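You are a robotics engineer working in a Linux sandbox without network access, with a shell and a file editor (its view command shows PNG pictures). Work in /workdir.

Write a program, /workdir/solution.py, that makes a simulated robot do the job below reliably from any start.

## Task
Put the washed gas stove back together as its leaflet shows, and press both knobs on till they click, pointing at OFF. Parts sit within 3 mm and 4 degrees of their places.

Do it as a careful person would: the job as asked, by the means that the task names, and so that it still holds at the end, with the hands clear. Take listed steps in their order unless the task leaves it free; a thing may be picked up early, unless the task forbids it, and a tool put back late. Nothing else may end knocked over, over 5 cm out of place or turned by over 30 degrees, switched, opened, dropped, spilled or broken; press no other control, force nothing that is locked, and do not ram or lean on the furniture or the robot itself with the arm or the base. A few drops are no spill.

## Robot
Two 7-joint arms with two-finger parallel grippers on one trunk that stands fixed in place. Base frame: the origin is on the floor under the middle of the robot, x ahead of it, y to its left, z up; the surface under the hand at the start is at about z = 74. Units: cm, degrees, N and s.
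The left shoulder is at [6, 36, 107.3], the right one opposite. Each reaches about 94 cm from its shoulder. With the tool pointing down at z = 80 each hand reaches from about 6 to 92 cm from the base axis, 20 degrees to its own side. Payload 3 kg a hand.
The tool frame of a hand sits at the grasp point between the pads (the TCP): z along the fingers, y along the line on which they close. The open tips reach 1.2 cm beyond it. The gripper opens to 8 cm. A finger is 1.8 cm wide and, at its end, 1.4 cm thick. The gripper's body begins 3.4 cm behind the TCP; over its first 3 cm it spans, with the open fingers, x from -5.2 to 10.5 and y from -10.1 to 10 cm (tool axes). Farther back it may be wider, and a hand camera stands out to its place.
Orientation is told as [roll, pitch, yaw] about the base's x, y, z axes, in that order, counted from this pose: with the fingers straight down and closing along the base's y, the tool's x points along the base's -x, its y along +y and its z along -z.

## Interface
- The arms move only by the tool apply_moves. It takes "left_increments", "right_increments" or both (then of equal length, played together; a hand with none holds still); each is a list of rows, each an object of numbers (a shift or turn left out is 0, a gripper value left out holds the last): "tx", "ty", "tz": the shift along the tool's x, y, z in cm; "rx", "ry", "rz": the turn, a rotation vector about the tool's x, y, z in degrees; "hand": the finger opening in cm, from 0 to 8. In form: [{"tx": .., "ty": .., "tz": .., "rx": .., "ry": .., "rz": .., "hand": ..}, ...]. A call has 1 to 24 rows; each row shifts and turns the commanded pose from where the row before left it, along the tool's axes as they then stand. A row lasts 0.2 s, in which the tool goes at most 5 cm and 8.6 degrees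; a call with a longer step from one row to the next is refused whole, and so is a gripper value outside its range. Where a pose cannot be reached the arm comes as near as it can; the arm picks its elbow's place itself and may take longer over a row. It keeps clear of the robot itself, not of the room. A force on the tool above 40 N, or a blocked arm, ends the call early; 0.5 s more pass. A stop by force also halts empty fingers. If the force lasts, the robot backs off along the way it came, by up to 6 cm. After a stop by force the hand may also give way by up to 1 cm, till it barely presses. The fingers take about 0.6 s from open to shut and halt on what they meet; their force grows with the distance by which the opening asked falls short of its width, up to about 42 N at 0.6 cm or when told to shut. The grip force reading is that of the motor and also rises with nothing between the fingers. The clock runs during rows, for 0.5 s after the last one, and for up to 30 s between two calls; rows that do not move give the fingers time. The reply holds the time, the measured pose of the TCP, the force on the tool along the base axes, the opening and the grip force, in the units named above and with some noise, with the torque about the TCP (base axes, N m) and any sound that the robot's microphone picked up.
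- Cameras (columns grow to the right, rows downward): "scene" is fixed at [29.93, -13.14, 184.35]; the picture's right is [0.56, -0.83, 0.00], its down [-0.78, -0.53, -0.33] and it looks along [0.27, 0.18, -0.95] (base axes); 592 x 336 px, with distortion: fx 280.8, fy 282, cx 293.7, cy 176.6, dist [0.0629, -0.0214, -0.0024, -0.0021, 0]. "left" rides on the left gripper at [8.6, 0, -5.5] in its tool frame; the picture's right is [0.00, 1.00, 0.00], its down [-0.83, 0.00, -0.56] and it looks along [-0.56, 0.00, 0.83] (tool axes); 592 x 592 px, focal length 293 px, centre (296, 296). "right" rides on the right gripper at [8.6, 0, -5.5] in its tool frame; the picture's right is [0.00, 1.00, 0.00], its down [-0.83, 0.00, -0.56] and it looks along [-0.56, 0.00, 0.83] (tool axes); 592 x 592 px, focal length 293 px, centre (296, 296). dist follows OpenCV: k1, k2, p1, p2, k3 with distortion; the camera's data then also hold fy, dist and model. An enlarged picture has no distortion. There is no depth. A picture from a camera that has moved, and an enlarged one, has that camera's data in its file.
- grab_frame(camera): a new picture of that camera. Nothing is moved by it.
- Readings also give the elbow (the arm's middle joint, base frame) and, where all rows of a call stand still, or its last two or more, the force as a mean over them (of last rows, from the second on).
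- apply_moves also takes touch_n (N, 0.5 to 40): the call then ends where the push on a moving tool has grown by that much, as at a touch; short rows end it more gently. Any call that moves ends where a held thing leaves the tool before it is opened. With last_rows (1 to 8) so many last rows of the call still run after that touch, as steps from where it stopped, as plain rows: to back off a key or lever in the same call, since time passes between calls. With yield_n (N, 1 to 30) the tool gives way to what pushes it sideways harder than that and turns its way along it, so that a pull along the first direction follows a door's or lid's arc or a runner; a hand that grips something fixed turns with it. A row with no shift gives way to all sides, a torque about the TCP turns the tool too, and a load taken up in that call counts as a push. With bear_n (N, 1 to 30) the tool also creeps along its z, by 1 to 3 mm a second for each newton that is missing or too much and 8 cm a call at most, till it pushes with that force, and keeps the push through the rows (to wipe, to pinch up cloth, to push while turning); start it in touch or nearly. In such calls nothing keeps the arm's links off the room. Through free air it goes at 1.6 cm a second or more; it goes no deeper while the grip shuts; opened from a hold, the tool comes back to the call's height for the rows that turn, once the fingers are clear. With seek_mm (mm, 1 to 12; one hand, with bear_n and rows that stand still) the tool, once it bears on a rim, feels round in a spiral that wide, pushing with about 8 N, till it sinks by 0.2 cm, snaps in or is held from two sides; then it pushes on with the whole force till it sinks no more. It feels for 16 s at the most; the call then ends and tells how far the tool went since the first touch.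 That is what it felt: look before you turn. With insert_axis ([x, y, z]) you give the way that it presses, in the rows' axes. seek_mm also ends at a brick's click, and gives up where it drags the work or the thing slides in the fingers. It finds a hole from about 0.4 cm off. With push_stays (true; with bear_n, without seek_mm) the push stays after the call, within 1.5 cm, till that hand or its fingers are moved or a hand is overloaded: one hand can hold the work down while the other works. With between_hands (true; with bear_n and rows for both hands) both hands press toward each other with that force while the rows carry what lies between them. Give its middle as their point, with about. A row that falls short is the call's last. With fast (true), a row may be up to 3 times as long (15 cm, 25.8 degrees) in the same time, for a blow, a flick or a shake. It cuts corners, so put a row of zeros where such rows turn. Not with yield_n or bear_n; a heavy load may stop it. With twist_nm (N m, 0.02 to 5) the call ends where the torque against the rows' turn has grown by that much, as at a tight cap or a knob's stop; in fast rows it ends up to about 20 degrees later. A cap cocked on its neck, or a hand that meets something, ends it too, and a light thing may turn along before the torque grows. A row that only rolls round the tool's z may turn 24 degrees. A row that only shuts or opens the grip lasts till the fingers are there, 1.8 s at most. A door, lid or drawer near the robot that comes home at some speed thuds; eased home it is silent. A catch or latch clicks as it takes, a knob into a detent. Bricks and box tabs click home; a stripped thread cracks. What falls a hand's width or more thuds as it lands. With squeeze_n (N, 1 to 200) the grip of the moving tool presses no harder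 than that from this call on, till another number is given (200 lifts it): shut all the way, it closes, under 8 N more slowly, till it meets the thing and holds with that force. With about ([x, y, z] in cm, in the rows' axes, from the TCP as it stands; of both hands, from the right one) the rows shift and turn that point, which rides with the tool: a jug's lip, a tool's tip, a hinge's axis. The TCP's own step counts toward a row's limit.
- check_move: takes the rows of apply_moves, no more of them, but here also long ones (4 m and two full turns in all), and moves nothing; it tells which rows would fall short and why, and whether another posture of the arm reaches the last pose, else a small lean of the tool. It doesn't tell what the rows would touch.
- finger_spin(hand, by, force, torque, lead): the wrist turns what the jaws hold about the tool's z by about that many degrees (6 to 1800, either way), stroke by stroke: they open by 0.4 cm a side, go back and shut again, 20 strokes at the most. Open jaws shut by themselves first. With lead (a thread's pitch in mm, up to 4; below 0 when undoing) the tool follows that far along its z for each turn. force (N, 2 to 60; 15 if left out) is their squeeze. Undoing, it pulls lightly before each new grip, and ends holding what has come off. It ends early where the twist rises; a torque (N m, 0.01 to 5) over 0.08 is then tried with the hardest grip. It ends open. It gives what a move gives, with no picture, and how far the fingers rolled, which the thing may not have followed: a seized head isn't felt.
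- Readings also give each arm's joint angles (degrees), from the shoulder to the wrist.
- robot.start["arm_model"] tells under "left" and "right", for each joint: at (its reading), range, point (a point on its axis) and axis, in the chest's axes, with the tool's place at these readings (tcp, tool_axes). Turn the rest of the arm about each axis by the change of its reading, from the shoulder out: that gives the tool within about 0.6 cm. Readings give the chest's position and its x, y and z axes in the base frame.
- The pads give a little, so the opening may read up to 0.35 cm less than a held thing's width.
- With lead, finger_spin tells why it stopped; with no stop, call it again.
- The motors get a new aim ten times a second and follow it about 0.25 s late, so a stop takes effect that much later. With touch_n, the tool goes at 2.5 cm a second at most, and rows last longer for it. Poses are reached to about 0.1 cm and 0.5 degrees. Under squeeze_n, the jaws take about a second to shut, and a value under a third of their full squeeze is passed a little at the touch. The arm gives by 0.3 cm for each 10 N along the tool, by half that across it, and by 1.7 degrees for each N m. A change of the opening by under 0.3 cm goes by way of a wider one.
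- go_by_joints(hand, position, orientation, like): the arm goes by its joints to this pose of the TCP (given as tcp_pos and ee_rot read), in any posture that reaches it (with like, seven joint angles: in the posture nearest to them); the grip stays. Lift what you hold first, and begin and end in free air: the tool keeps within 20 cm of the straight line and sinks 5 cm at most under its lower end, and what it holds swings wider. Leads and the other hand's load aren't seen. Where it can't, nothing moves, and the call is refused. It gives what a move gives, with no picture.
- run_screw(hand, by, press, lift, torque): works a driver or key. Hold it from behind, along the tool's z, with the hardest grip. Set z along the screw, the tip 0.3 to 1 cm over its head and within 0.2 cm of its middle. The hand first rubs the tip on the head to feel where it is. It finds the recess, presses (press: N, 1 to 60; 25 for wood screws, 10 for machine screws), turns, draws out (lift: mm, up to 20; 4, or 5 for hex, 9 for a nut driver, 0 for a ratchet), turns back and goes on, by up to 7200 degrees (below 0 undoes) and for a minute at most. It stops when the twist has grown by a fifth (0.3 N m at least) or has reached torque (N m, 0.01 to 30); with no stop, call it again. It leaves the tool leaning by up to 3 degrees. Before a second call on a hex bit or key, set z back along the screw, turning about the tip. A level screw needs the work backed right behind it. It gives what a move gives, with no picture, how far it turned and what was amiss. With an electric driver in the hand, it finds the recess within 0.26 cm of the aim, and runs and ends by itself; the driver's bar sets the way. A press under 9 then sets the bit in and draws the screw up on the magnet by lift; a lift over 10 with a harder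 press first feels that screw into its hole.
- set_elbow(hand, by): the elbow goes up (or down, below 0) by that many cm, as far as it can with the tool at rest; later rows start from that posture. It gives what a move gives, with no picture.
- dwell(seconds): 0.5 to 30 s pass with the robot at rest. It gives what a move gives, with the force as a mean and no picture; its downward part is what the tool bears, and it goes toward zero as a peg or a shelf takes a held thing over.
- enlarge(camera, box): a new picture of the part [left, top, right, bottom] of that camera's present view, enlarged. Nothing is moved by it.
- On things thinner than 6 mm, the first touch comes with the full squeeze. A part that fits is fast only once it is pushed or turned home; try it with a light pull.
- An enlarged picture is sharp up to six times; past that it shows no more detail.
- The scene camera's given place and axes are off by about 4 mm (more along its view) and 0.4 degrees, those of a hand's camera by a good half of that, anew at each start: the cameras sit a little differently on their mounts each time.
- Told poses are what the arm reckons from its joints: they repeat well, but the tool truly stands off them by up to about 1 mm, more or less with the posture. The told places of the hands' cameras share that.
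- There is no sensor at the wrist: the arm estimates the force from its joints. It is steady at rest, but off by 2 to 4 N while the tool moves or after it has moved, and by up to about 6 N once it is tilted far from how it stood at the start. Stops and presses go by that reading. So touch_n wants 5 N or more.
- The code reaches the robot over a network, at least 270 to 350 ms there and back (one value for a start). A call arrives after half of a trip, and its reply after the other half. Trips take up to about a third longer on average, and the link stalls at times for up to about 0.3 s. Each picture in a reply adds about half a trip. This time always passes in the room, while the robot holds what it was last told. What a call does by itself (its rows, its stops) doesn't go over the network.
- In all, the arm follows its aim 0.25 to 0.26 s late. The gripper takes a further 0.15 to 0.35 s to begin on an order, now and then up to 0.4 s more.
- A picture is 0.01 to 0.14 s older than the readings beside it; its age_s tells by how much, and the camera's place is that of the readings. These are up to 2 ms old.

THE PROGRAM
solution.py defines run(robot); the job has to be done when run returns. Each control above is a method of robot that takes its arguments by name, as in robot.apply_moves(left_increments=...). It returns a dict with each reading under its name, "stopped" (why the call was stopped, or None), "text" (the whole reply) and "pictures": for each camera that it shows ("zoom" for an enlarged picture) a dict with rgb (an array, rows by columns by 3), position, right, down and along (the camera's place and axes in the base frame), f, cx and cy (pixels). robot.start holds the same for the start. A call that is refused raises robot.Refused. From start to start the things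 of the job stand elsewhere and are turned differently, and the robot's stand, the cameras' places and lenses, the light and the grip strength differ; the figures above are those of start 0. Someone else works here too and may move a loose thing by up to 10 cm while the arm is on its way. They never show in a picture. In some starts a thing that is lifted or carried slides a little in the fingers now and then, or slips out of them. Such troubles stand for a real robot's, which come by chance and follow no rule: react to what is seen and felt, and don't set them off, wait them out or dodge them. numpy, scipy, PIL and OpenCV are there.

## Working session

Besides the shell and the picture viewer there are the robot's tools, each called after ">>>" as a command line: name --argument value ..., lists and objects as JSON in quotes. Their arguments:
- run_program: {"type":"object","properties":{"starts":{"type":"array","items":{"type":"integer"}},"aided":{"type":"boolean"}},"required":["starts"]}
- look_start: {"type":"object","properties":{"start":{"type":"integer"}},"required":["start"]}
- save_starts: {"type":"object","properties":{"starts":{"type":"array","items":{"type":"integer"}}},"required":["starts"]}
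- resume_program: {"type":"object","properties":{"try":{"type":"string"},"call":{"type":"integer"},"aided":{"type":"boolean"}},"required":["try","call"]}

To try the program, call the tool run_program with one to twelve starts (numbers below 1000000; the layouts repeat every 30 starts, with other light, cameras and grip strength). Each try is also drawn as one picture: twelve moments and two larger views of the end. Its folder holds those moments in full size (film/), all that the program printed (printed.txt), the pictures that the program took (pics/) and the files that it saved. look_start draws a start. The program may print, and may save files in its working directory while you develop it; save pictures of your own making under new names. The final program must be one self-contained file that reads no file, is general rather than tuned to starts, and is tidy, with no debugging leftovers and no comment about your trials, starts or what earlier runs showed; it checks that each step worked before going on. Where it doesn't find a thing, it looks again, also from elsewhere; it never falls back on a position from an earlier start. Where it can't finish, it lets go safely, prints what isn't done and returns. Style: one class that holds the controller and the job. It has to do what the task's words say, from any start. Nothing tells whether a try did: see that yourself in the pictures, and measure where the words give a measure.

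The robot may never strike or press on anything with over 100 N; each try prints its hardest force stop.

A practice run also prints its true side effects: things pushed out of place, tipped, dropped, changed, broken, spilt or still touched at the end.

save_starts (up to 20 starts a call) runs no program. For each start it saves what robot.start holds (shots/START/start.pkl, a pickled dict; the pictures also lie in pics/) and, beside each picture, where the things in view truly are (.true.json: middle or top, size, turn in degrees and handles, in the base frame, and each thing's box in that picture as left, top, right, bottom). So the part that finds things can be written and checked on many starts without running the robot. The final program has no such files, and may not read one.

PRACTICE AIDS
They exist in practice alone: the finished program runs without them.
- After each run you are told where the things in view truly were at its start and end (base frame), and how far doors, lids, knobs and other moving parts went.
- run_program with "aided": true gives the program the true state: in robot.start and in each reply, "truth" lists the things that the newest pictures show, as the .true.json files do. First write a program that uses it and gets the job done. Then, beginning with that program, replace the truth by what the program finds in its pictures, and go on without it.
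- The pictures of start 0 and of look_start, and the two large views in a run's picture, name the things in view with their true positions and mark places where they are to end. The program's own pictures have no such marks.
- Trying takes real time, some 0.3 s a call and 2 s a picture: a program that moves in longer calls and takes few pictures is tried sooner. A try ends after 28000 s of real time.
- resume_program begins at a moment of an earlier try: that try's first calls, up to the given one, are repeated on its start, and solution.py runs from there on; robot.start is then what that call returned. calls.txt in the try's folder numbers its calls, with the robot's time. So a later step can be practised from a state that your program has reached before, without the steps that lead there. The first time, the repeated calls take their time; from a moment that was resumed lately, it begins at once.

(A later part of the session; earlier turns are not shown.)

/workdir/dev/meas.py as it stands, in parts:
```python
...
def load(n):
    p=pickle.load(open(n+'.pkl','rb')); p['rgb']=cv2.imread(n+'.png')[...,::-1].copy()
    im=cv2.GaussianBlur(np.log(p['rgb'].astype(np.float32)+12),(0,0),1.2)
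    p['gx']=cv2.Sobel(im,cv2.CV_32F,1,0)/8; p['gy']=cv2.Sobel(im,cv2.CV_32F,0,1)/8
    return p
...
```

```bash
cd /workdir && cut -c1-330 runs/011_start13/log.txt | awk -F'[][ ]' '($2>=557 && $2<=585)' | grep -v -e inspect; cut -c1-330 runs/011_start15/log.txt | awk -F'[][ ]' '($2>=333 && $2<=347)|| ($2>=366 && $2<=377)' | grep -v -e inspect; grep -h "passed its limit" runs/011*/log.txt | cut -c1-400; python3 - <<'EOF'
import pickle
s=pickle.load(open('/workdir/shots/0/start.pkl','rb'))
for k,v in s['arm_model']['left'].items(): print(k,v)
EOF
```

```text
[557 1685s] TAKE left knob => (-0.04 0.10 -0.06 h-15.1 l64.0)  cpu 0
[558 1687s] PICK left knob => (-0.04 0.10 -0.06 h-15.1 l64.0) tool (40.59 36.65 79.37 h-155.6 l15.4) w 3.58 J [2, 14, -13, 151, -125, 0, -41] cpu 0
[558 1687s] PLAN_PASS left knob => [(48.00 0.00 100.00 h-165.0 l90.0) (0.00 0.00 2.15 h75.0 l0.0)]  cpu 0
[563 1704s]    fit 341 in_hand knob [175] (48.01 -0.05 99.83 h-165.2 l90.4) -> (47.72 -0.03 99.72 h-164.3 l92.6) q0.45 TRUE [47.8, -1.3, 99.8] h88 l91 foot 97.3
[563 1704s]    fit 342 in_hand knob [175] (48.01 -0.05 99.83 h-165.2 l90.4) -> (47.52 -0.12 99.62 h179.5 l89.1) q0.57 TRUE [47.8, -1.3, 99.8] h88 l91 foot 97.3
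[563 1704s]    held (47.52 -0.12 99.62 h179.5 l89.1) TRUE [47.8, -1.3, 99.8] h88 l91 foot 97.3 change (0.53 0.08 0.07 h-18.0 l3.0)
[567 1720s]   ! apply_moves stopped in row 4 (left hand): the force on the tool passed its limit at 43 N (the readings are from after the  heard None [] [49.12, -13.07, 99.58] [-4.2, -1.0, 3.1] w 5.3
[571 1732s]   JOINTS right [-50.4, -35.2, 18.5, 146.3, 11.3, 68.0, -39.5] -> [-30.1, -33.6, 0.7, 146.7, 0.3, 67.0, -29.7] [38.01, -53.99, 109.97]
[573 1738s]   ! apply_moves  heard None ['left hand out of reach, approached as far as the arm can: row 11 (row 11: joint 5, 6 at its end (1 is at the shoulder); short by 0.5 cm and 3.0 degrees)'] [44.81, 10.28, 113.65] [-1.9, 1.4, 1.5] w 3.58
[573 1738s]   travel failed left (40.59 36.65 79.37 h-155.6 l15.4) (44.81 10.28 113.65 h-12.0 l81.3) [118.2, -82.4, -75.2, 121.7, 163.8, -32.9, -161.3] inf
[577 1754s]   ! apply_moves  heard None ['left hand out of reach, approached as far as the arm can: row 7 (row 7: joint 2, 5 at its end (1 is at the shoulder); short by 0.7 cm and 1.0 degrees)'] [44.74, 10.25, 87.51] [-1.2, 0.7, 2.8] w 3.58
[578 1756s]   ! apply_moves  heard None ['left hand out of reach, approached as far as the arm can: row 5 (row 5: joint 2, 5 at its end (1 is at the shoulder); short by 0.7 cm and 1.0 degrees)'] [44.61, 10.22, 86.27] [-1.1, 2.5, 2.4] w 3.58
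[579 1757s]   ! apply_moves  heard None ['left hand out of reach, approached as far as the arm can: row 4 (row 4: joint 2, 5 at its end (1 is at the shoulder); short by 0.6 cm and 1.0 degrees)'] [44.54, 10.28, 85.45] [0.2, 2.8, 2.7] w 3.58
[580 1759s]   ! apply_moves  heard None ['left hand out of reach, approached as far as the arm can: row 4 (row 4: joint 2, 5 at its end (1 is at the shoulder); short by 0.7 cm and 1.0 degrees)'] [44.53, 10.34, 84.72] [-0.1, 2.7, 2.1] w 3.58
[581 1761s]   ! apply_moves  heard thud [] [44.53, 10.35, 84.72] [-0.2, 3.2, 2.3] w 4.38
[582 1763s] LET_GO left 0.8 => None tool (46.70 12.56 85.74 h-11.3 l77.9) w 4.38 J [120, -98, -109, 113, 164, -33, -199] cpu 0
[582 1763s] PUT_DOWN left => None  cpu 0
[582 1763s] TURN_OVER left knob => None  cpu 1
[582 1763s] BRING knob (40.62 36.62 75.94 h-140.4 l78.5) => [left [[40.62 36.62 75.94]]]  cpu 3
[583 1764s]   ! apply_moves  heard None ['left hand out of reach, approached as far as the arm can: row 5 (row 5: joint 5, 6 at its end (1 is at the shoulder); short by 2.1 cm and 1.0 degrees)'] [46.72, 12.62, 99.85] [-0.5, 3.1, 1.3] w 4.38
[584 1766s]   ! apply_moves  heard None ['left hand out of reach, approached as far as the arm can: row 4 (row 4: joint 5, 6 at its end (1 is at the shoulder); short by 1.7 cm and 1.0 degrees)'] [46.54, 12.45, 104.56] [0.8, 2.2, 1.7] w 4.38
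[584 1766s]   travel failed left (38.00 54.00 110.00 h0.0 l0.0) (46.54 12.45 104.56 h-11.0 l78.1) [116.1, -84.3, -86.9, 121.9, 164.7, -32.6, -173.7] 4.713901160331645e-05
[585 1772s]   JOINTS left [116.1, -84.3, -86.9, 121.9, 164.7, -32.6, -173.7] -> [-29.6, -33.8, 0.2, 146.9, 0.3, 66.8, -29.5] [37.98, 53.96, 110.01]
[334 1004s]   ! apply_moves  heard None ['right hand out of reach, approached as far as the arm can: row 20 (row 20: the arm is stretched; short by 0.5 cm and 0.0 degrees)'] [63.13, 8.0, 109.86] [2.0, -1.8, 2.1] w 4.98
[336 1007s]    fit 199 take knob [101] (63.57 8.32 76.07 h-131.8 l179.6) -> (63.83 8.35 76.18 h-98.3 l179.5) q0.73 TRUE [63.7, 8.3, 75.1] h172 l180 foot 74.0
[339 1015s] TAKE right knob => (-0.06 -0.03 0.22 h150.0 l23.9)  cpu 0
[340 1017s] PICK right knob => (-0.06 -0.03 0.22 h150.0 l23.9) tool (63.81 8.37 79.83 h97.8 l23.4) w 3.70 J [30, 65, 23, 58, -41, 78, -40] cpu 0
[340 1017s] PLAN_PASS right knob => [(48.00 0.00 100.00 h90.0 l90.0) (0.00 0.00 2.15 h-60.0 l0.0)]  cpu 0
[341 1020s]   ! apply_moves  heard None ['right hand out of reach, approached as far as the arm can: row 10 (row 10: the arm is stretched; short by 1.2 cm and 0.0 degrees)'] [63.67, 8.45, 107.79] [3.0, -0.1, 2.3] w 3.7
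[341 1020s]   travel failed right (48.01 -0.23 99.96 h-134.7 l110.5) (63.67 8.45 107.79 h98.0 l23.4) [38.5, 59.9, 20.1, 24.6, -36.8, 110.8, -55.9] 0.06106724730618827
[343 1029s]   ! apply_moves stopped in row 10 (right hand): the force on the tool changed by as much as was asked; the commanded pose now  heard None [] [63.89, 8.37, 76.4] [3.7, 0.6, 1.1] w 3.7
[344 1031s]   ! apply_moves stopped in row 4 (right hand): the force on the tool changed by as much as was asked; the commanded pose now l heard None [] [63.89, 8.35, 76.4] [3.3, 0.7, 1.0] w 3.7
[346 1035s] LET_GO right 0.8 => None tool (63.88 8.38 79.91 h97.6 l23.7) w 4.48 J [37, 64, 8, 58, -28, 75, -44] cpu 0
[346 1035s] PUT_DOWN right => None  cpu 0
[346 1035s] TURN_OVER right knob => None  cpu 0
[346 1035s] BRING knob (63.57 8.32 76.07 h-52.3 l0.4) => [right [[63.57  8.32 76.07]]]  cpu 3
[347 1038s]   ! apply_moves  heard None ['right hand out of reach, approached as far as the arm can: row 8 (row 8: the arm is stretched; short by 0.5 cm and 0.0 degrees)'] [63.8, 8.22, 108.2] [2.9, -0.5, 1.1] w 4.48
[366 1108s] TAKE right knob => (-0.03 -0.03 0.07 h120.1 l15.9)  cpu 0
[367 1110s] PICK right knob => (-0.03 -0.03 0.07 h120.1 l15.9) tool (63.98 8.42 79.75 h86.7 l15.8) w 3.61 J [24, 64, 27, 62, -39, 73, -30] cpu 0
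[367 1110s] PLAN_PASS right knob => [(48.00 0.00 100.00 h60.0 l90.0) (0.00 0.00 2.15 h-30.0 l0.0)]  cpu 0
[370 1124s]   ! apply_moves  heard None ['right hand out of reach, approached as far as the arm can: row 10 (row 10: joint 2, 5 at its end (1 is at the shoulder); short by 0.3 cm and 4.0 degrees)'] [49.67, 0.59, 110.21] [3.8, 3.2, 4.0] w 3.61
[370 1124s]   travel failed right (48.04 -0.07 99.99 h-128.8 l103.9) (49.67 0.59 110.21 h-149.9 l90.1) [124.6, -98.8, -88.4, 133.8, -163.7, 18.7, -82.2] 0.07021799710228505
[374 1141s]   ! apply_moves stopped in row 10 (right hand): the force on the tool changed by as much as was asked; the commanded pose now  heard None [] [64.06, 8.4, 76.21] [1.4, -0.8, -0.1] w 3.61
[375 1142s]   ! apply_moves stopped in row 3 (right hand): the force on the tool changed by as much as was asked; the commanded pose now l heard None [] [64.03, 8.39, 76.2] [1.2, -1.1, -0.4] w 3.61
[377 1146s] LET_GO right 0.8 => None tool (63.93 8.43 79.67 h86.9 l15.8) w 4.40 J [60, 65, -33, 64, 19, 68, -54] cpu 0
[377 1146s] PUT_DOWN right => None  cpu 0
[377 1146s] TURN_OVER right knob => None  cpu 0
[377 1146s] BRING knob (63.78 8.30 76.06 h-33.2 l1.0) => [right [[63.78  8.3  76.06]]]  cpu 3
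[567 1720s]   ! apply_moves stopped in row 4 (left hand): the force on the tool passed its limit at 43 N (the readings are from after the  heard None [] [49.12, -13.07, 99.58] [-4.2, -1.0, 3.1] w 5.3
[309 918s]   ! apply_moves stopped in row 5 (left hand): the force on the tool passed its limit at 40 N (the readings are from after the  heard None [] [73.22, 33.88, 77.13] [1.1, -1.0, 0.9] w 5.29
[411 1259s]   ! apply_moves stopped in row 5 (left hand): the force on the tool passed its limit at 41 N (the readings are from after the  heard None ['left hand out of reach, approached as far as the arm can: row 4 (row 4: the arm would meet the other arm; short by 0.2 cm and 4.0 degrees)'] [46.52, 4.52, 100.36] [0.3, -0.3, -1.5] w 4.4
[492 1467s]   ! apply_moves stopped in row 5 (left hand): the force on the tool passed its limit at 41 N (the readings are from after the  heard None [] [46.7, -4.2, 100.32] [4.5, -2.8, 5.8] w 4.4
at [3.22, -26.72, 3.65, 138.81, 1.77, 67.89, 5.79]
range [[-164.0, 164.0], [-99.0, 99.0], [-164.0, 164.0], [6.0, 174.0], [-164.0, 164.0], [-33.0, 179.0], [-209.0, 119.0]]
point [[6.0, 36.0, 0.0], [6.0, 36.0, 0.0], [-8.19, 36.8, 28.23], [-0.87, 35.86, 31.93], [37.58, 31.69, 25.1], [37.58, 31.69, 25.1], [46.33, 30.8, 14.4]]
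axis [[0.0, 0.0, -1.0], [0.0561, 0.9984, 0.0], [0.4489, -0.0252, -0.8932], [0.1128, 0.9932, 0.0286], [-0.9216, 0.0938, 0.3767], [0.1012, 0.9949, 0.0], [0.0003, 0.0, 1.0]]
slides [False, False, False, False, False, False, False]
tcp [46.33, 30.8, 4.4]
tool_axes [[-1.0, 0.0004, 0.0003], [0.0004, 1.0, 0.0], [-0.0003, 0.0, -1.0]]
```

```bash
cd /workdir && cut -c1-330 runs/011_start15/log.txt | awk -F'[][ ]' '($2>=301 && $2<=313)' | grep -v -e inspect; sed -n '305,312p' runs/011_start15/calls.txt | cut -c1-300; ls runs/011_start15/pics | sed -n '85,100p'
```

```text
[305 907s]    fit 161 spot knob [91, 92] (73.18 33.89 73.70 h38.0 l0.0) -> (73.30 33.96 73.71 h38.5 l0.0) q0.78 TRUE [73.3, 34.1, 75.1] h39 l0 foot 74.0
[305 907s]    fit 162 spot knob [91, 92] (63.81 29.63 73.70 h-110.0 l0.0) -> (63.76 29.68 73.72 h-108.2 l0.0) q0.73 TRUE [63.8, 29.7, 75.1] h-106 l0 foot 74.0
[305 907s] LOOK_FOR knob [63.81 29.8  73.71] => (73.30 33.96 73.71 h38.5 l0.0)  cpu 2
[305 907s] FIND knob [] => (73.30 33.96 73.71 h38.5 l0.0)  cpu 6
[305 907s] PLAN knob (73.30 33.96 73.71 h38.5 l0.0) => [left (0.00 0.00 2.15 h-15.0 l0.0)]  cpu 0
[307 913s]    fit 163 take knob [93] (73.30 33.96 73.71 h38.5 l0.0) -> (73.22 34.01 73.72 h38.3 l0.0) q0.74 TRUE [73.3, 34.1, 75.1] h39 l0 foot 74.0
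[309 918s]   ! apply_moves stopped in row 5 (left hand): the force on the tool passed its limit at 40 N (the readings are from after the  heard None [] [73.22, 33.88, 77.13] [1.1, -1.0, 0.9] w 5.29
[310 920s]   ! apply_moves stopped in row 7 (left hand): the force on the tool changed by as much as was asked; the commanded pose now li heard None [] [73.23, 33.89, 76.06] [2.1, -1.8, -0.9] w 5.29
[311 922s] TAKE left knob => (0.00 0.11 2.40 h-15.0 l0.9)  cpu 0
[312 924s] PICK left knob => (0.00 0.11 2.40 h-15.0 l0.9) tool (73.22 33.86 79.61 h23.3 l0.9) w 3.02 J [-8, 44, 11, 97, -14, 40, 34] cpu 0
[313 929s]   ! apply_moves  heard thud [] [58.92, 1.56, 87.42] [1.7, 0.0, 0.4] w 4.54
[313 929s] STAGED drop in row 16 [58.92, 1.56, 87.42]
305 907.8 s grab_frame
306 913.2 s apply_moves
307 913.6 s grab_frame
308 916.1 s apply_moves
309 917.9 s apply_moves
310 920.1 s apply_moves
311 922.4 s apply_moves
312 924.4 s apply_moves
142_left.json
142_left.png
155_zoom.json
155_zoom.png
157_zoom.json
157_zoom.png
161_left.json
161_left.png
163_left.json
163_left.png
165_left.json
165_left.png
177_zoom.json
177_zoom.png
179_zoom.json
179_zoom.png
```

```bash
cd /workdir && ls runs/011_start15/pics | grep -E "^30[0-9]" ; ls runs/011_start15/film | head -20; cat dev/mont.py | head -30; ls runs/010_start8/pics | grep -E "^(0?9[0-9]|25[0-9]|26[0-9])_.*png"
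```

```text
301_zoom.json
301_zoom.png
305_right.json
305_right.png
308_right.json
308_right.png
00_0s.png
01_44s.png
02_83s.png
03_149s.png
04_235s.png
05_407s.png
06_576s.png
07_855s.png
08_1004s.png
09_1257s.png
10_1479s.png
11_1733s.png
import sys, cv2, numpy as np
def mont(out, files, cols=3, size=None):
    ims=[cv2.imread(f) if isinstance(f,str) else f for f in files]
    if size is None: size=max(i.shape[1] for i in ims)
    ims=[cv2.resize(i,(size,int(round(i.shape[0]*size/i.shape[1]))),interpolation=cv2.INTER_AREA if i.shape[1]>size else cv2.INTER_CUBIC) for i in ims]
    h=max(i.shape[0] for i in ims)
    ims=[np.pad(i,((0,h-i.shape[0]),(0,0),(0,0))) for i in ims]
    while len(ims)%cols: ims.append(np.zeros_like(ims[0]))
    cv2.imwrite(out,np.vstack([np.hstack(ims[i:i+cols]) for i in range(0,len(ims),cols)]))
if __name__=='__main__':
    mont(sys.argv[1], sys.argv[4:], int(sys.argv[2]), int(sys.argv[3]))
090_left.png
092_left.png
096_left.png
251_zoom.png
253_right.png
255_right.png
258_right.png
265_right.png
```

```bash
cd /workdir && wc -l src/*.py && cat build.sh && cat src/a_geometry.py
```

```text
  334 src/a_geometry.py
  363 src/b_vision.py
  725 src/c_job.py
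 1422 total
#!/bin/bash
cd /workdir
cat src/a_geometry.py src/b_vision.py src/c_job.py > solution.py
if [ -n "$1" ]; then cat dev/tail.py >> solution.py; fi
if [ "$1" = stage ]; then cat dev/stage.py >> solution.py; echo "MODE, RATE, SEED = '$2', $3, $4" >> solution.py; fi
python3 -c "import ast;ast.parse(open('solution.py').read())" && wc -l solution.py
"""Puts the gas stove together as its leaflet shows and presses both knobs on at OFF.

Things are found by fitting their known edges to the pictures of the hand cameras.
Poses are 4 x 4 matrices in the base frame; units are cm, degrees and N.
"""
import contextlib
import itertools
from types import SimpleNamespace

import cv2
import numpy as np
from numpy.linalg import inv, norm
from scipy.ndimage import binary_erosion, median_filter
from scipy.optimize import least_squares
from scipy.spatial import cKDTree
from scipy.spatial.transform import Rotation


# ---------------------------------------------------------------- geometry

def frame(position=(0, 0, 0), turn=(0, 0, 0)):
    """Pose, or stack of poses, from a position and a rotation vector."""
    position, turn = np.broadcast_arrays(np.array(position, float), np.array(turn, float))
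    pose = np.zeros(position.shape[:-1] + (4, 4))
    rotation = Rotation.from_rotvec(np.array(turn).reshape(-1, 3), degrees=True).as_matrix()
    pose[..., :3, :3] = rotation.reshape(pose.shape[:-2] + (3, 3))
    pose[..., :3, 3] = position
    pose[..., 3, 3] = 1
    return pose


def spin(angle):
    return frame(turn=np.multiply.outer(angle, (0, 0, 1)))


def raised(pose, height):
    return frame((0, 0, height)) @ pose


def moved(pose, points):
    return points @ np.swapaxes(pose[..., :3, :3], -1, -2) + pose[..., None, :3, 3]


def rotation_of(pose):
    return Rotation.from_matrix(pose[:3, :3]).as_rotvec(degrees=True)


def heading(pose):
    """How far a pose is turned about the vertical, whatever its lean."""
    return np.degrees(np.arctan2(pose[1, 0] - pose[0, 1], pose[0, 0] + pose[1, 1]))


def lean(pose):
    return np.degrees(np.arccos(np.clip(pose[2, 2], -1, 1)))


def unit(vectors):
    return vectors / (norm(vectors, axis=-1, keepdims=True) + 1e-9)


def wrap(angle, period=360):
    return (angle + period / 2) % period - period / 2


def grid(*axes):
    return np.stack(np.meshgrid(*axes, indexing="ij"), -1).reshape(-1, len(axes))


def box_points(low, high, step):
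    """Points on the surface of a box."""
    points = grid(*[np.linspace(a, b, int(abs(b - a) / step) + 2) for a, b in zip(low, high)])
    return points[(np.isclose(points, low) | np.isclose(points, high)).any(1)]


def box_distance(points, low, high):
    beyond = np.maximum(np.subtract(low, points), points - high)
    return norm(np.maximum(beyond, 0), axis=-1) + np.minimum(beyond.max(-1), 0)


def circle(radius, z, x=0.0, y=0.0, count=None):
    """An edge, as rows of a point and the edge's direction there."""
    angle = np.linspace(0, 2 * np.pi, count or int(12 + 30 * radius ** 0.7), endpoint=False)
    cos, sin = np.cos(angle), np.sin(angle)
    return np.stack([x + radius * cos, y + radius * sin, z + 0 * cos, -sin, cos, 0 * cos], 1)


def polyline(corners, step=0.25):
    """Straight edges, in the same form as circle()."""
    rows = []
    for a, b in itertools.pairwise(np.array(corners, float)):
        length = norm(b - a)
        count = int(length / step) + 1
        rows += [np.r_[a + (b - a) * (i + 0.5) / count, (b - a) / length] for i in range(count)]
    return np.array(rows)


def thinned(rows, count):
    return rows[np.linspace(0, len(rows) - 1, min(count, len(rows))).astype(int)]


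# ---------------------------------------------------------------- the things of the job

CELL, BORDER = 0.025, 3.0       # the raster on which distances to a profile are stored


def variant(thing, **changes):
    return SimpleNamespace(**{**vars(thing), **changes})


def make_shape(name, profile, marks=(), bars=(), bounds=None, **facts):
    """A solid turned from a (radius, height) profile, cut to `bounds`, with boxes added."""
    profile = np.array(profile, float)
    size = ((profile.max(0) + 2 * BORDER) / CELL).astype(int)
    solid = np.zeros(size[::-1], np.uint8)
    outline = np.where(profile == 0, (-BORDER, 0), profile)
    cv2.fillPoly(solid, [np.round((outline + BORDER) / CELL).astype(np.int32)], 1)
    field = CELL * (cv2.distanceTransform(1 - solid, cv2.DIST_L2, 5)
                    - cv2.distanceTransform(solid, cv2.DIST_L2, 5))
    limit = np.inf if bounds is None else bounds[1][0]
    edges = np.vstack([circle(r, z) for r, z in profile if 0 < r < limit] + list(marks))
    walls = [(a, b) for a, b in itertools.pairwise(profile)
             if b[1] - a[1] > 0.35 and abs(b[0] - a[0]) < 0.15 and a[0] < limit]
    section = polyline([(r, 0, z) for r, z in [*profile, profile[0]]], 1.0)
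    skin = np.vstack([edges] + [circle(r, z) for r, _, z, *_ in section if 0 < r < limit])
    shape = SimpleNamespace(
        name=name, field=field, bars=bars, bounds=bounds, edges=edges, marks=marks, walls=walls,
        radius=norm(edges[:, :2], axis=1).max(), height=edges[:, 2].max(),
        skin=thinned(skin, 300)[:, :3], side=np.eye(4), angles=range(0, 360, 15), brass=False)
    return variant(shape, **facts)


def distance_to(shape, pose, points):
    """Distance from points to a solid, negative inside it."""
    local = moved(inv(pose), points)
    cell = (np.stack([local[..., 2], np.hypot(local[..., 0], local[..., 1])], -1) + BORDER) / CELL
    held = np.clip(cell, 0, np.array(shape.field.shape) - 1)
    index = np.round(held).astype(int)
    distance = shape.field[index[..., 0], index[..., 1]] + CELL * norm(cell - held, axis=-1)
    if shape.bounds is not None:
        distance = np.maximum(distance, box_distance(local, *shape.bounds))
    for angle, low, high in shape.bars:
        distance = np.minimum(distance, box_distance(local @ spin(angle)[:3, :3], low, high))
    return distance


def clearance(points, solids, floor):
    """Distance from points to the nearest of the solids and the level on which they stand."""
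    gap = points[..., 2] - floor
    for shape, pose in solids:
        near = points[..., 2] < pose[2, 3] + shape.height + 2
        gap[~near] = np.minimum(gap[~near], 2)
        gap[near] = np.minimum(gap[near], distance_to(shape, pose, points[near]))
    return gap


def surface_heights(places, solids, floor):
    """The height of the highest surface at each (x, y)."""
    points = np.c_[places, np.full(len(places), floor + 14)]
    falling = np.ones(len(points), bool)
    while falling.any():
        gap = clearance(points[falling], solids, floor)
        points[falling, 2] -= np.clip(gap, 0.1, 1) * (gap > 0.02)
        falling[falling] = gap > 0.02
    return points[:, 2]


def upside_down(shape, pose):
    return pose @ frame((0, 0, shape.height), (180, 0, 0))


def turned_edges(edges, pose):
    return np.hstack([moved(pose, edges[:, :3]), edges[:, 3:] @ pose[:3, :3].T])


# The stove's frame lies on the table under the burner; its x points to the back, as OFF does.
SPINDLES = [(-11.25, 10.6), (-11.25, -10.6)]
STOVE_PROFILE = [(0, 0), (22, 0), (22, 7.5), (7.58, 7.5), (7.4, 6.0), (3.4, 6.0), (3.4, 6.6),
                 (1.5, 6.6), (1.5, 8.9), (1.2, 9.2), (0.9, 9.2), (0.9, 8.7), (0, 8.7)]
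STOVE_BOUNDS = ((-14.8, -14.5, 0), (11.2, 14.5, 10))
BURNER = make_shape("burner", STOVE_PROFILE, bounds=STOVE_BOUNDS)
STOVE = make_shape(
    "stove", STOVE_PROFILE, bounds=STOVE_BOUNDS,
    bars=[(0, (x - 0.3, y - 0.3, 7), (x + 0.3, y + 0.3, 8.85)) for x, y in SPINDLES],
    marks=[polyline([(-14.75, -14.45, 7.5), (11.15, -14.45, 7.5), (11.15, 14.45, 7.5),
                     (-14.75, 14.45, 7.5), (-14.75, -14.45, 7.5)], 1.0)]
    + [edge for x, y in SPINDLES for edge in (
        circle(0.28, 8.9, x, y), circle(0.42, 7.53, x + 0.2, y + 2.74),
        circle(0.25, 7.53, x - 1.68, y + 2.17),
        polyline([(x + 2.03, y, 7.53), (x + 2.46, y + 0.35, 7.53), (x + 2.46, y - 0.35, 7.53),
                  (x + 2.03, y, 7.53)], 0.15))])

SUPPORT_ARMS = (45, 135, 225, 315)
SUPPORT_ARM = [(10, 0), (10, 5.2), (4, 5.2), (4, 4.1), (9.1, 4.1), (9.1, 0.95)]

# seat: height of the part's foot over the table once it is in place;  period: the turn after
# which it looks the same (0 for a round part);  grips: where the TCP goes, seen from above, with
# the fingers closing along y;  tips: the fingertips' height over the foot;  width: the opening
# on the part;  play: how much wider the fingers come and go;  slide: how far it may slide home
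# by itself where the fingers cannot follow;  face: radius and height of a ring of its own colour;
# under: the radius of the grip, the tips and the width where it is taken by its underside.
DRIP_RING = make_shape(
    "drip ring",
    [(4.75, 0), (6.6, 0), (7.4, 1.25), (8.6, 1.25), (8.6, 2.0), (8.35, 2.0), (8.35, 1.45),
     (7.2, 1.45), (6.5, 0.2), (4.95, 0.2), (4.95, 1.7), (4.75, 1.7)],
    seat=6.2, period=0, grips=[(0, 4.78), (0, -4.78)], tips=0.85, width=0.3, play=(0.6, 0.5),
    slide=0.5, face=(7.8, 1.45), under=(6.63, 0.15, 3.94))
BURNER_BASE = make_shape(
    "burner base", [(1.6, 0), (4.4, 0), (4.4, 2.2), (4.0, 2.2), (4.0, 0.8), (1.6, 0.8)],
    seat=6.6, period=0, grips=[(0, 4.15), (0, -4.15)], tips=1.1, width=0.4, play=(1.2, 0.7),
    slide=0.6, face=(2.8, 0.8), under=(2.86, 1.1, 3.08))
FLAME_RING = make_shape(
    "flame ring",
    [(3.1, 0), (3.85, 0), (3.85, 0.5), (4.6, 0.5), (4.6, 1.7), (4.5, 1.8), (3.1, 1.8)],
    seat=8.3, period=0, grips=[(0, 3.8), (0, -3.8)], tips=0.8, width=1.58, play=(1.2, 0.45),
    slide=0.25, face=(3.8, 1.8), under=(3.8, 0.4, 1.58), brass=True)
RING_COVER = make_shape(
    "ring cover",
    [(2.5, 0), (2.95, 0), (2.95, 0.5), (4.8, 0.5), (4.8, 0.9), (4.6, 1.1), (2.6, 1.1), (2.5, 0.97)],
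    seat=9.6, period=0, grips=[(0, 3.58), (0, -3.58)], tips=0.2, width=2.36, play=(1.1, 0.6),
    slide=0.25, face=(3.6, 1.1), under=(3.58, 0.1, 2.36))
CROWN = make_shape(
    "crown", [(1.6, 0), (2.05, 0), (2.05, 3.4), (1.6, 3.4)],
    seat=7.4, period=0, grips=[(0, 0)], tips=2.4, width=4.03, play=(1.6, 0.6),
    slide=1.3, face=(1.82, 3.4), under=(0, 2.0, 4.03), brass=True)
CROWN_COVER = make_shape(
    "crown cover", [(0, 0), (1.5, 0), (1.5, 0.7), (2.2, 0.7), (2.2, 1.3), (2.0, 1.5), (0, 1.5)],
    seat=10.1, period=0, grips=[(0, 0)], tips=0.45, width=4.28, play=(1.5, 0.8),
    slide=0.4, face=(1.2, 1.5), under=(0, 0.15, 4.28))
SUPPORT = make_shape(
    "pan support", [(8.75, 0.1), (9.35, 0.1), (9.35, 0.95), (8.75, 0.95)],
    bars=[(angle, low, high) for angle in SUPPORT_ARMS for low, high in (
        ((4, -0.3, 4.1), (10, 0.3, 5.2)), ((9.1, -0.3, 0), (10, 0.3, 5.2)))],
    marks=[turned_edges(polyline([(r, side, z) for r, z in SUPPORT_ARM], 0.4), spin(angle))
           for angle in SUPPORT_ARMS for side in (-0.3, 0.3)],
    seat=7.5, period=90, grips=[(5.2, 0), (-5.2, 0)], tips=3.6, width=0.6, play=(2.0, 1.2),
    slide=0.3, face=(9.05, 0.95), under=(9.03, 3.7, 0.65), angles=SUPPORT_ARMS)
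KNOB = make_shape(
    "knob", [(0, 0), (1.9, 0), (1.9, 0.45), (1.6, 0.55), (1.53, 2.2), (0, 2.27)],
    marks=[polyline([(0.25, -0.15, 2.32), (1.5, -0.15, 2.32), (1.5, 0.15, 2.32),
                     (0.25, 0.15, 2.32), (0.25, -0.15, 2.32)], 0.06)],
    seat=7.7, period=360, grips=[(0, 0)], tips=0.95, width=3.1, play=(2.2, 1.5),
    slide=0.0, face=(0.9, 2.25), under=(0, 1.1, 3.8))
POINTER = variant(KNOB, edges=KNOB.marks[0], walls=[])
CROWN_PORTS = circle(2.07, 2.85, count=240)[:, :3]

# The leaflet's steps: each part with its place in the stove's frame.
STEPS = [(part, frame((0, 0, part.seat))) for part in (
    DRIP_RING, BURNER_BASE, FLAME_RING, RING_COVER, CROWN, CROWN_COVER, SUPPORT)]
STEPS += [(KNOB, frame((x, y, KNOB.seat))) for x, y in SPINDLES]


# ---------------------------------------------------------------- the hand

DOWN = np.diag([-1.0, 1.0, -1.0, 1.0])      # fingers straight down, closing along y
CAMERA = np.array([[0, -0.828, -0.561, 8.6], [1, 0, 0, 0], [0, -0.561, 0.828, -5.5], [0, 0, 0, 1]])
BODY_BOXES = [((-2.1, -10.2, -11), (2.1, 10.2, -3.4)), ((7, -1.7, -9.3), (10.7, 1.7, -4.8)),
              ((-5.3, -4.5, -9.2), (-2, 4.5, -5.4)), ((-4.5, -4.5, -27), (4.5, 4.5, -11))]
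BODY_POINTS = np.vstack([box_points(low, high, 1.8) for low, high in BODY_BOXES])


def backed(tool, distance, up=(0, 0, 1)):
    """The tool drawn back as nearly straight up as the pads can slide on what is between them."""
    closing = tool[:3, 1]
    return frame(distance * unit(up - (closing @ up) * closing)) @ tool


def from_below(part):
    """The part, with the facts that count when it is taken by its underside."""
    radius, tips, width = part.under
    return variant(part, side=upside_down(part, np.eye(4)), grips={(0, radius), (0, -radius)},
                   tips=tips, width=width, play=(1.2, 0.7),
                   angles=range(0, 360, 90 if part is SUPPORT else 15))


def grasps(part, most_tilt):
    """(tilt, tool pose in the part's frame) for each way to take hold of the part."""
    found = []
    for (x, y), tilt in itertools.product(part.grips, range(-most_tilt, most_tilt + 1, 8)):
        slope = np.radians(abs(tilt))
        height = part.tips + 1.2 * np.cos(slope) + 0.7 * np.sin(slope)
        tools = part.side @ spin(part.angles) @ frame((x, y, height), (0, tilt, 0)) @ DOWN
        if distance_to(part, np.eye(4), moved(tools[0], BODY_POINTS)).min() > 0.6:
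            found += [(tilt, tool) for tool in tools]
    return found


def finger_sections(width, side):
    """Corners of one finger's cross-sections, from its tip back to the gripper's body."""
    return np.array([[(x, side * (width / 2 + y), z) for x in (-half, half) for y in (near, far)]
                     for z, half, near, far in ((1.2, 0.7, 0, 1.4), (0.95, 0.9, 0, 1.4),
                                                (-0.7, 0.9, 0, 1.5), (-2.0, 1.05, 1.5, 2.6),
                                                (-3.4, 1.05, 1.5, 2.6))])


def hand_points(width):
    """Points on the hand in the tool frame, and the room that each should keep round it."""
    corners = np.concatenate([finger_sections(width, side) for side in (-1, 1)])
    share = grid(np.linspace(0, 1, 3), np.linspace(0, 1, 7))
    blend = np.stack([(1 - share[:, 0]) * (1 - share[:, 1]), (1 - share[:, 0]) * share[:, 1],
                      share[:, 0] * (1 - share[:, 1]), share[:, 0] * share[:, 1]], 1)
    fingers = (blend @ corners).reshape(-1, 3)
    room = np.r_[np.where(fingers[:, 2] > 0, 0.0, 0.3), np.full(len(BODY_POINTS), 1.2)]
    return np.vstack([fingers, BODY_POINTS]), room


# ---------------------------------------------------------------- the arms

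SIDE = {"left": 1, "right": -1}
OTHER = {"left": "right", "right": "left"}
UPPER_ARM, FOREARM, WRIST_OFFSET, HAND_LENGTH = 32.66, 39.27, 8.8, 20.7


def strain(shoulder, side, poses):
    """How awkward tool poses are for an arm with its elbow up; infinite where out of reach."""
    axis, ahead = poses[..., :3, 2], -poses[..., :3, 0]
    flange = poses[..., :3, 3] - HAND_LENGTH * axis - shoulder
    out = unit(flange * (1, 1, 0))
    forearm = out
    for _ in range(3):
        offset = unit(forearm - axis * (forearm * axis).sum(-1, keepdims=True))
        wrist = flange - WRIST_OFFSET * offset
        span = norm(wrist, axis=-1)
        fold = np.clip((span ** 2 + FOREARM ** 2 - UPPER_ARM ** 2) / (2 * span * FOREARM), -1, 1)
        slope = (np.arcsin(wrist[..., 2] / span) - np.arccos(fold) - np.radians(12))[..., None]
        forearm = np.cos(slope) * unit(wrist * (1, 1, 0)) + np.sin(slope) * (0, 0, 1)
    bend = np.degrees(np.arccos(np.clip((forearm * axis).sum(-1), -1, 1)))
    roll = side * np.degrees(np.arctan2((np.cross(ahead, offset) * axis).sum(-1),
                                        (ahead * offset).sum(-1)))
    roll = abs(wrap(roll + 45))
    across = np.maximum(-side * poses[..., 1, 3] - 10, 0)
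    possible = ((span > 28) & (span < 71.7) & (roll < 150) & (bend > 12) & (across < 22)
                & ((offset * out).sum(-1) > 0.3))
    cost = 1.5 * (np.maximum(span - 67.5, 0) / 4) ** 3 + 0.4 * (roll / 150) ** 4 + 0.03 * across
    return np.where(possible, cost, np.inf)
```

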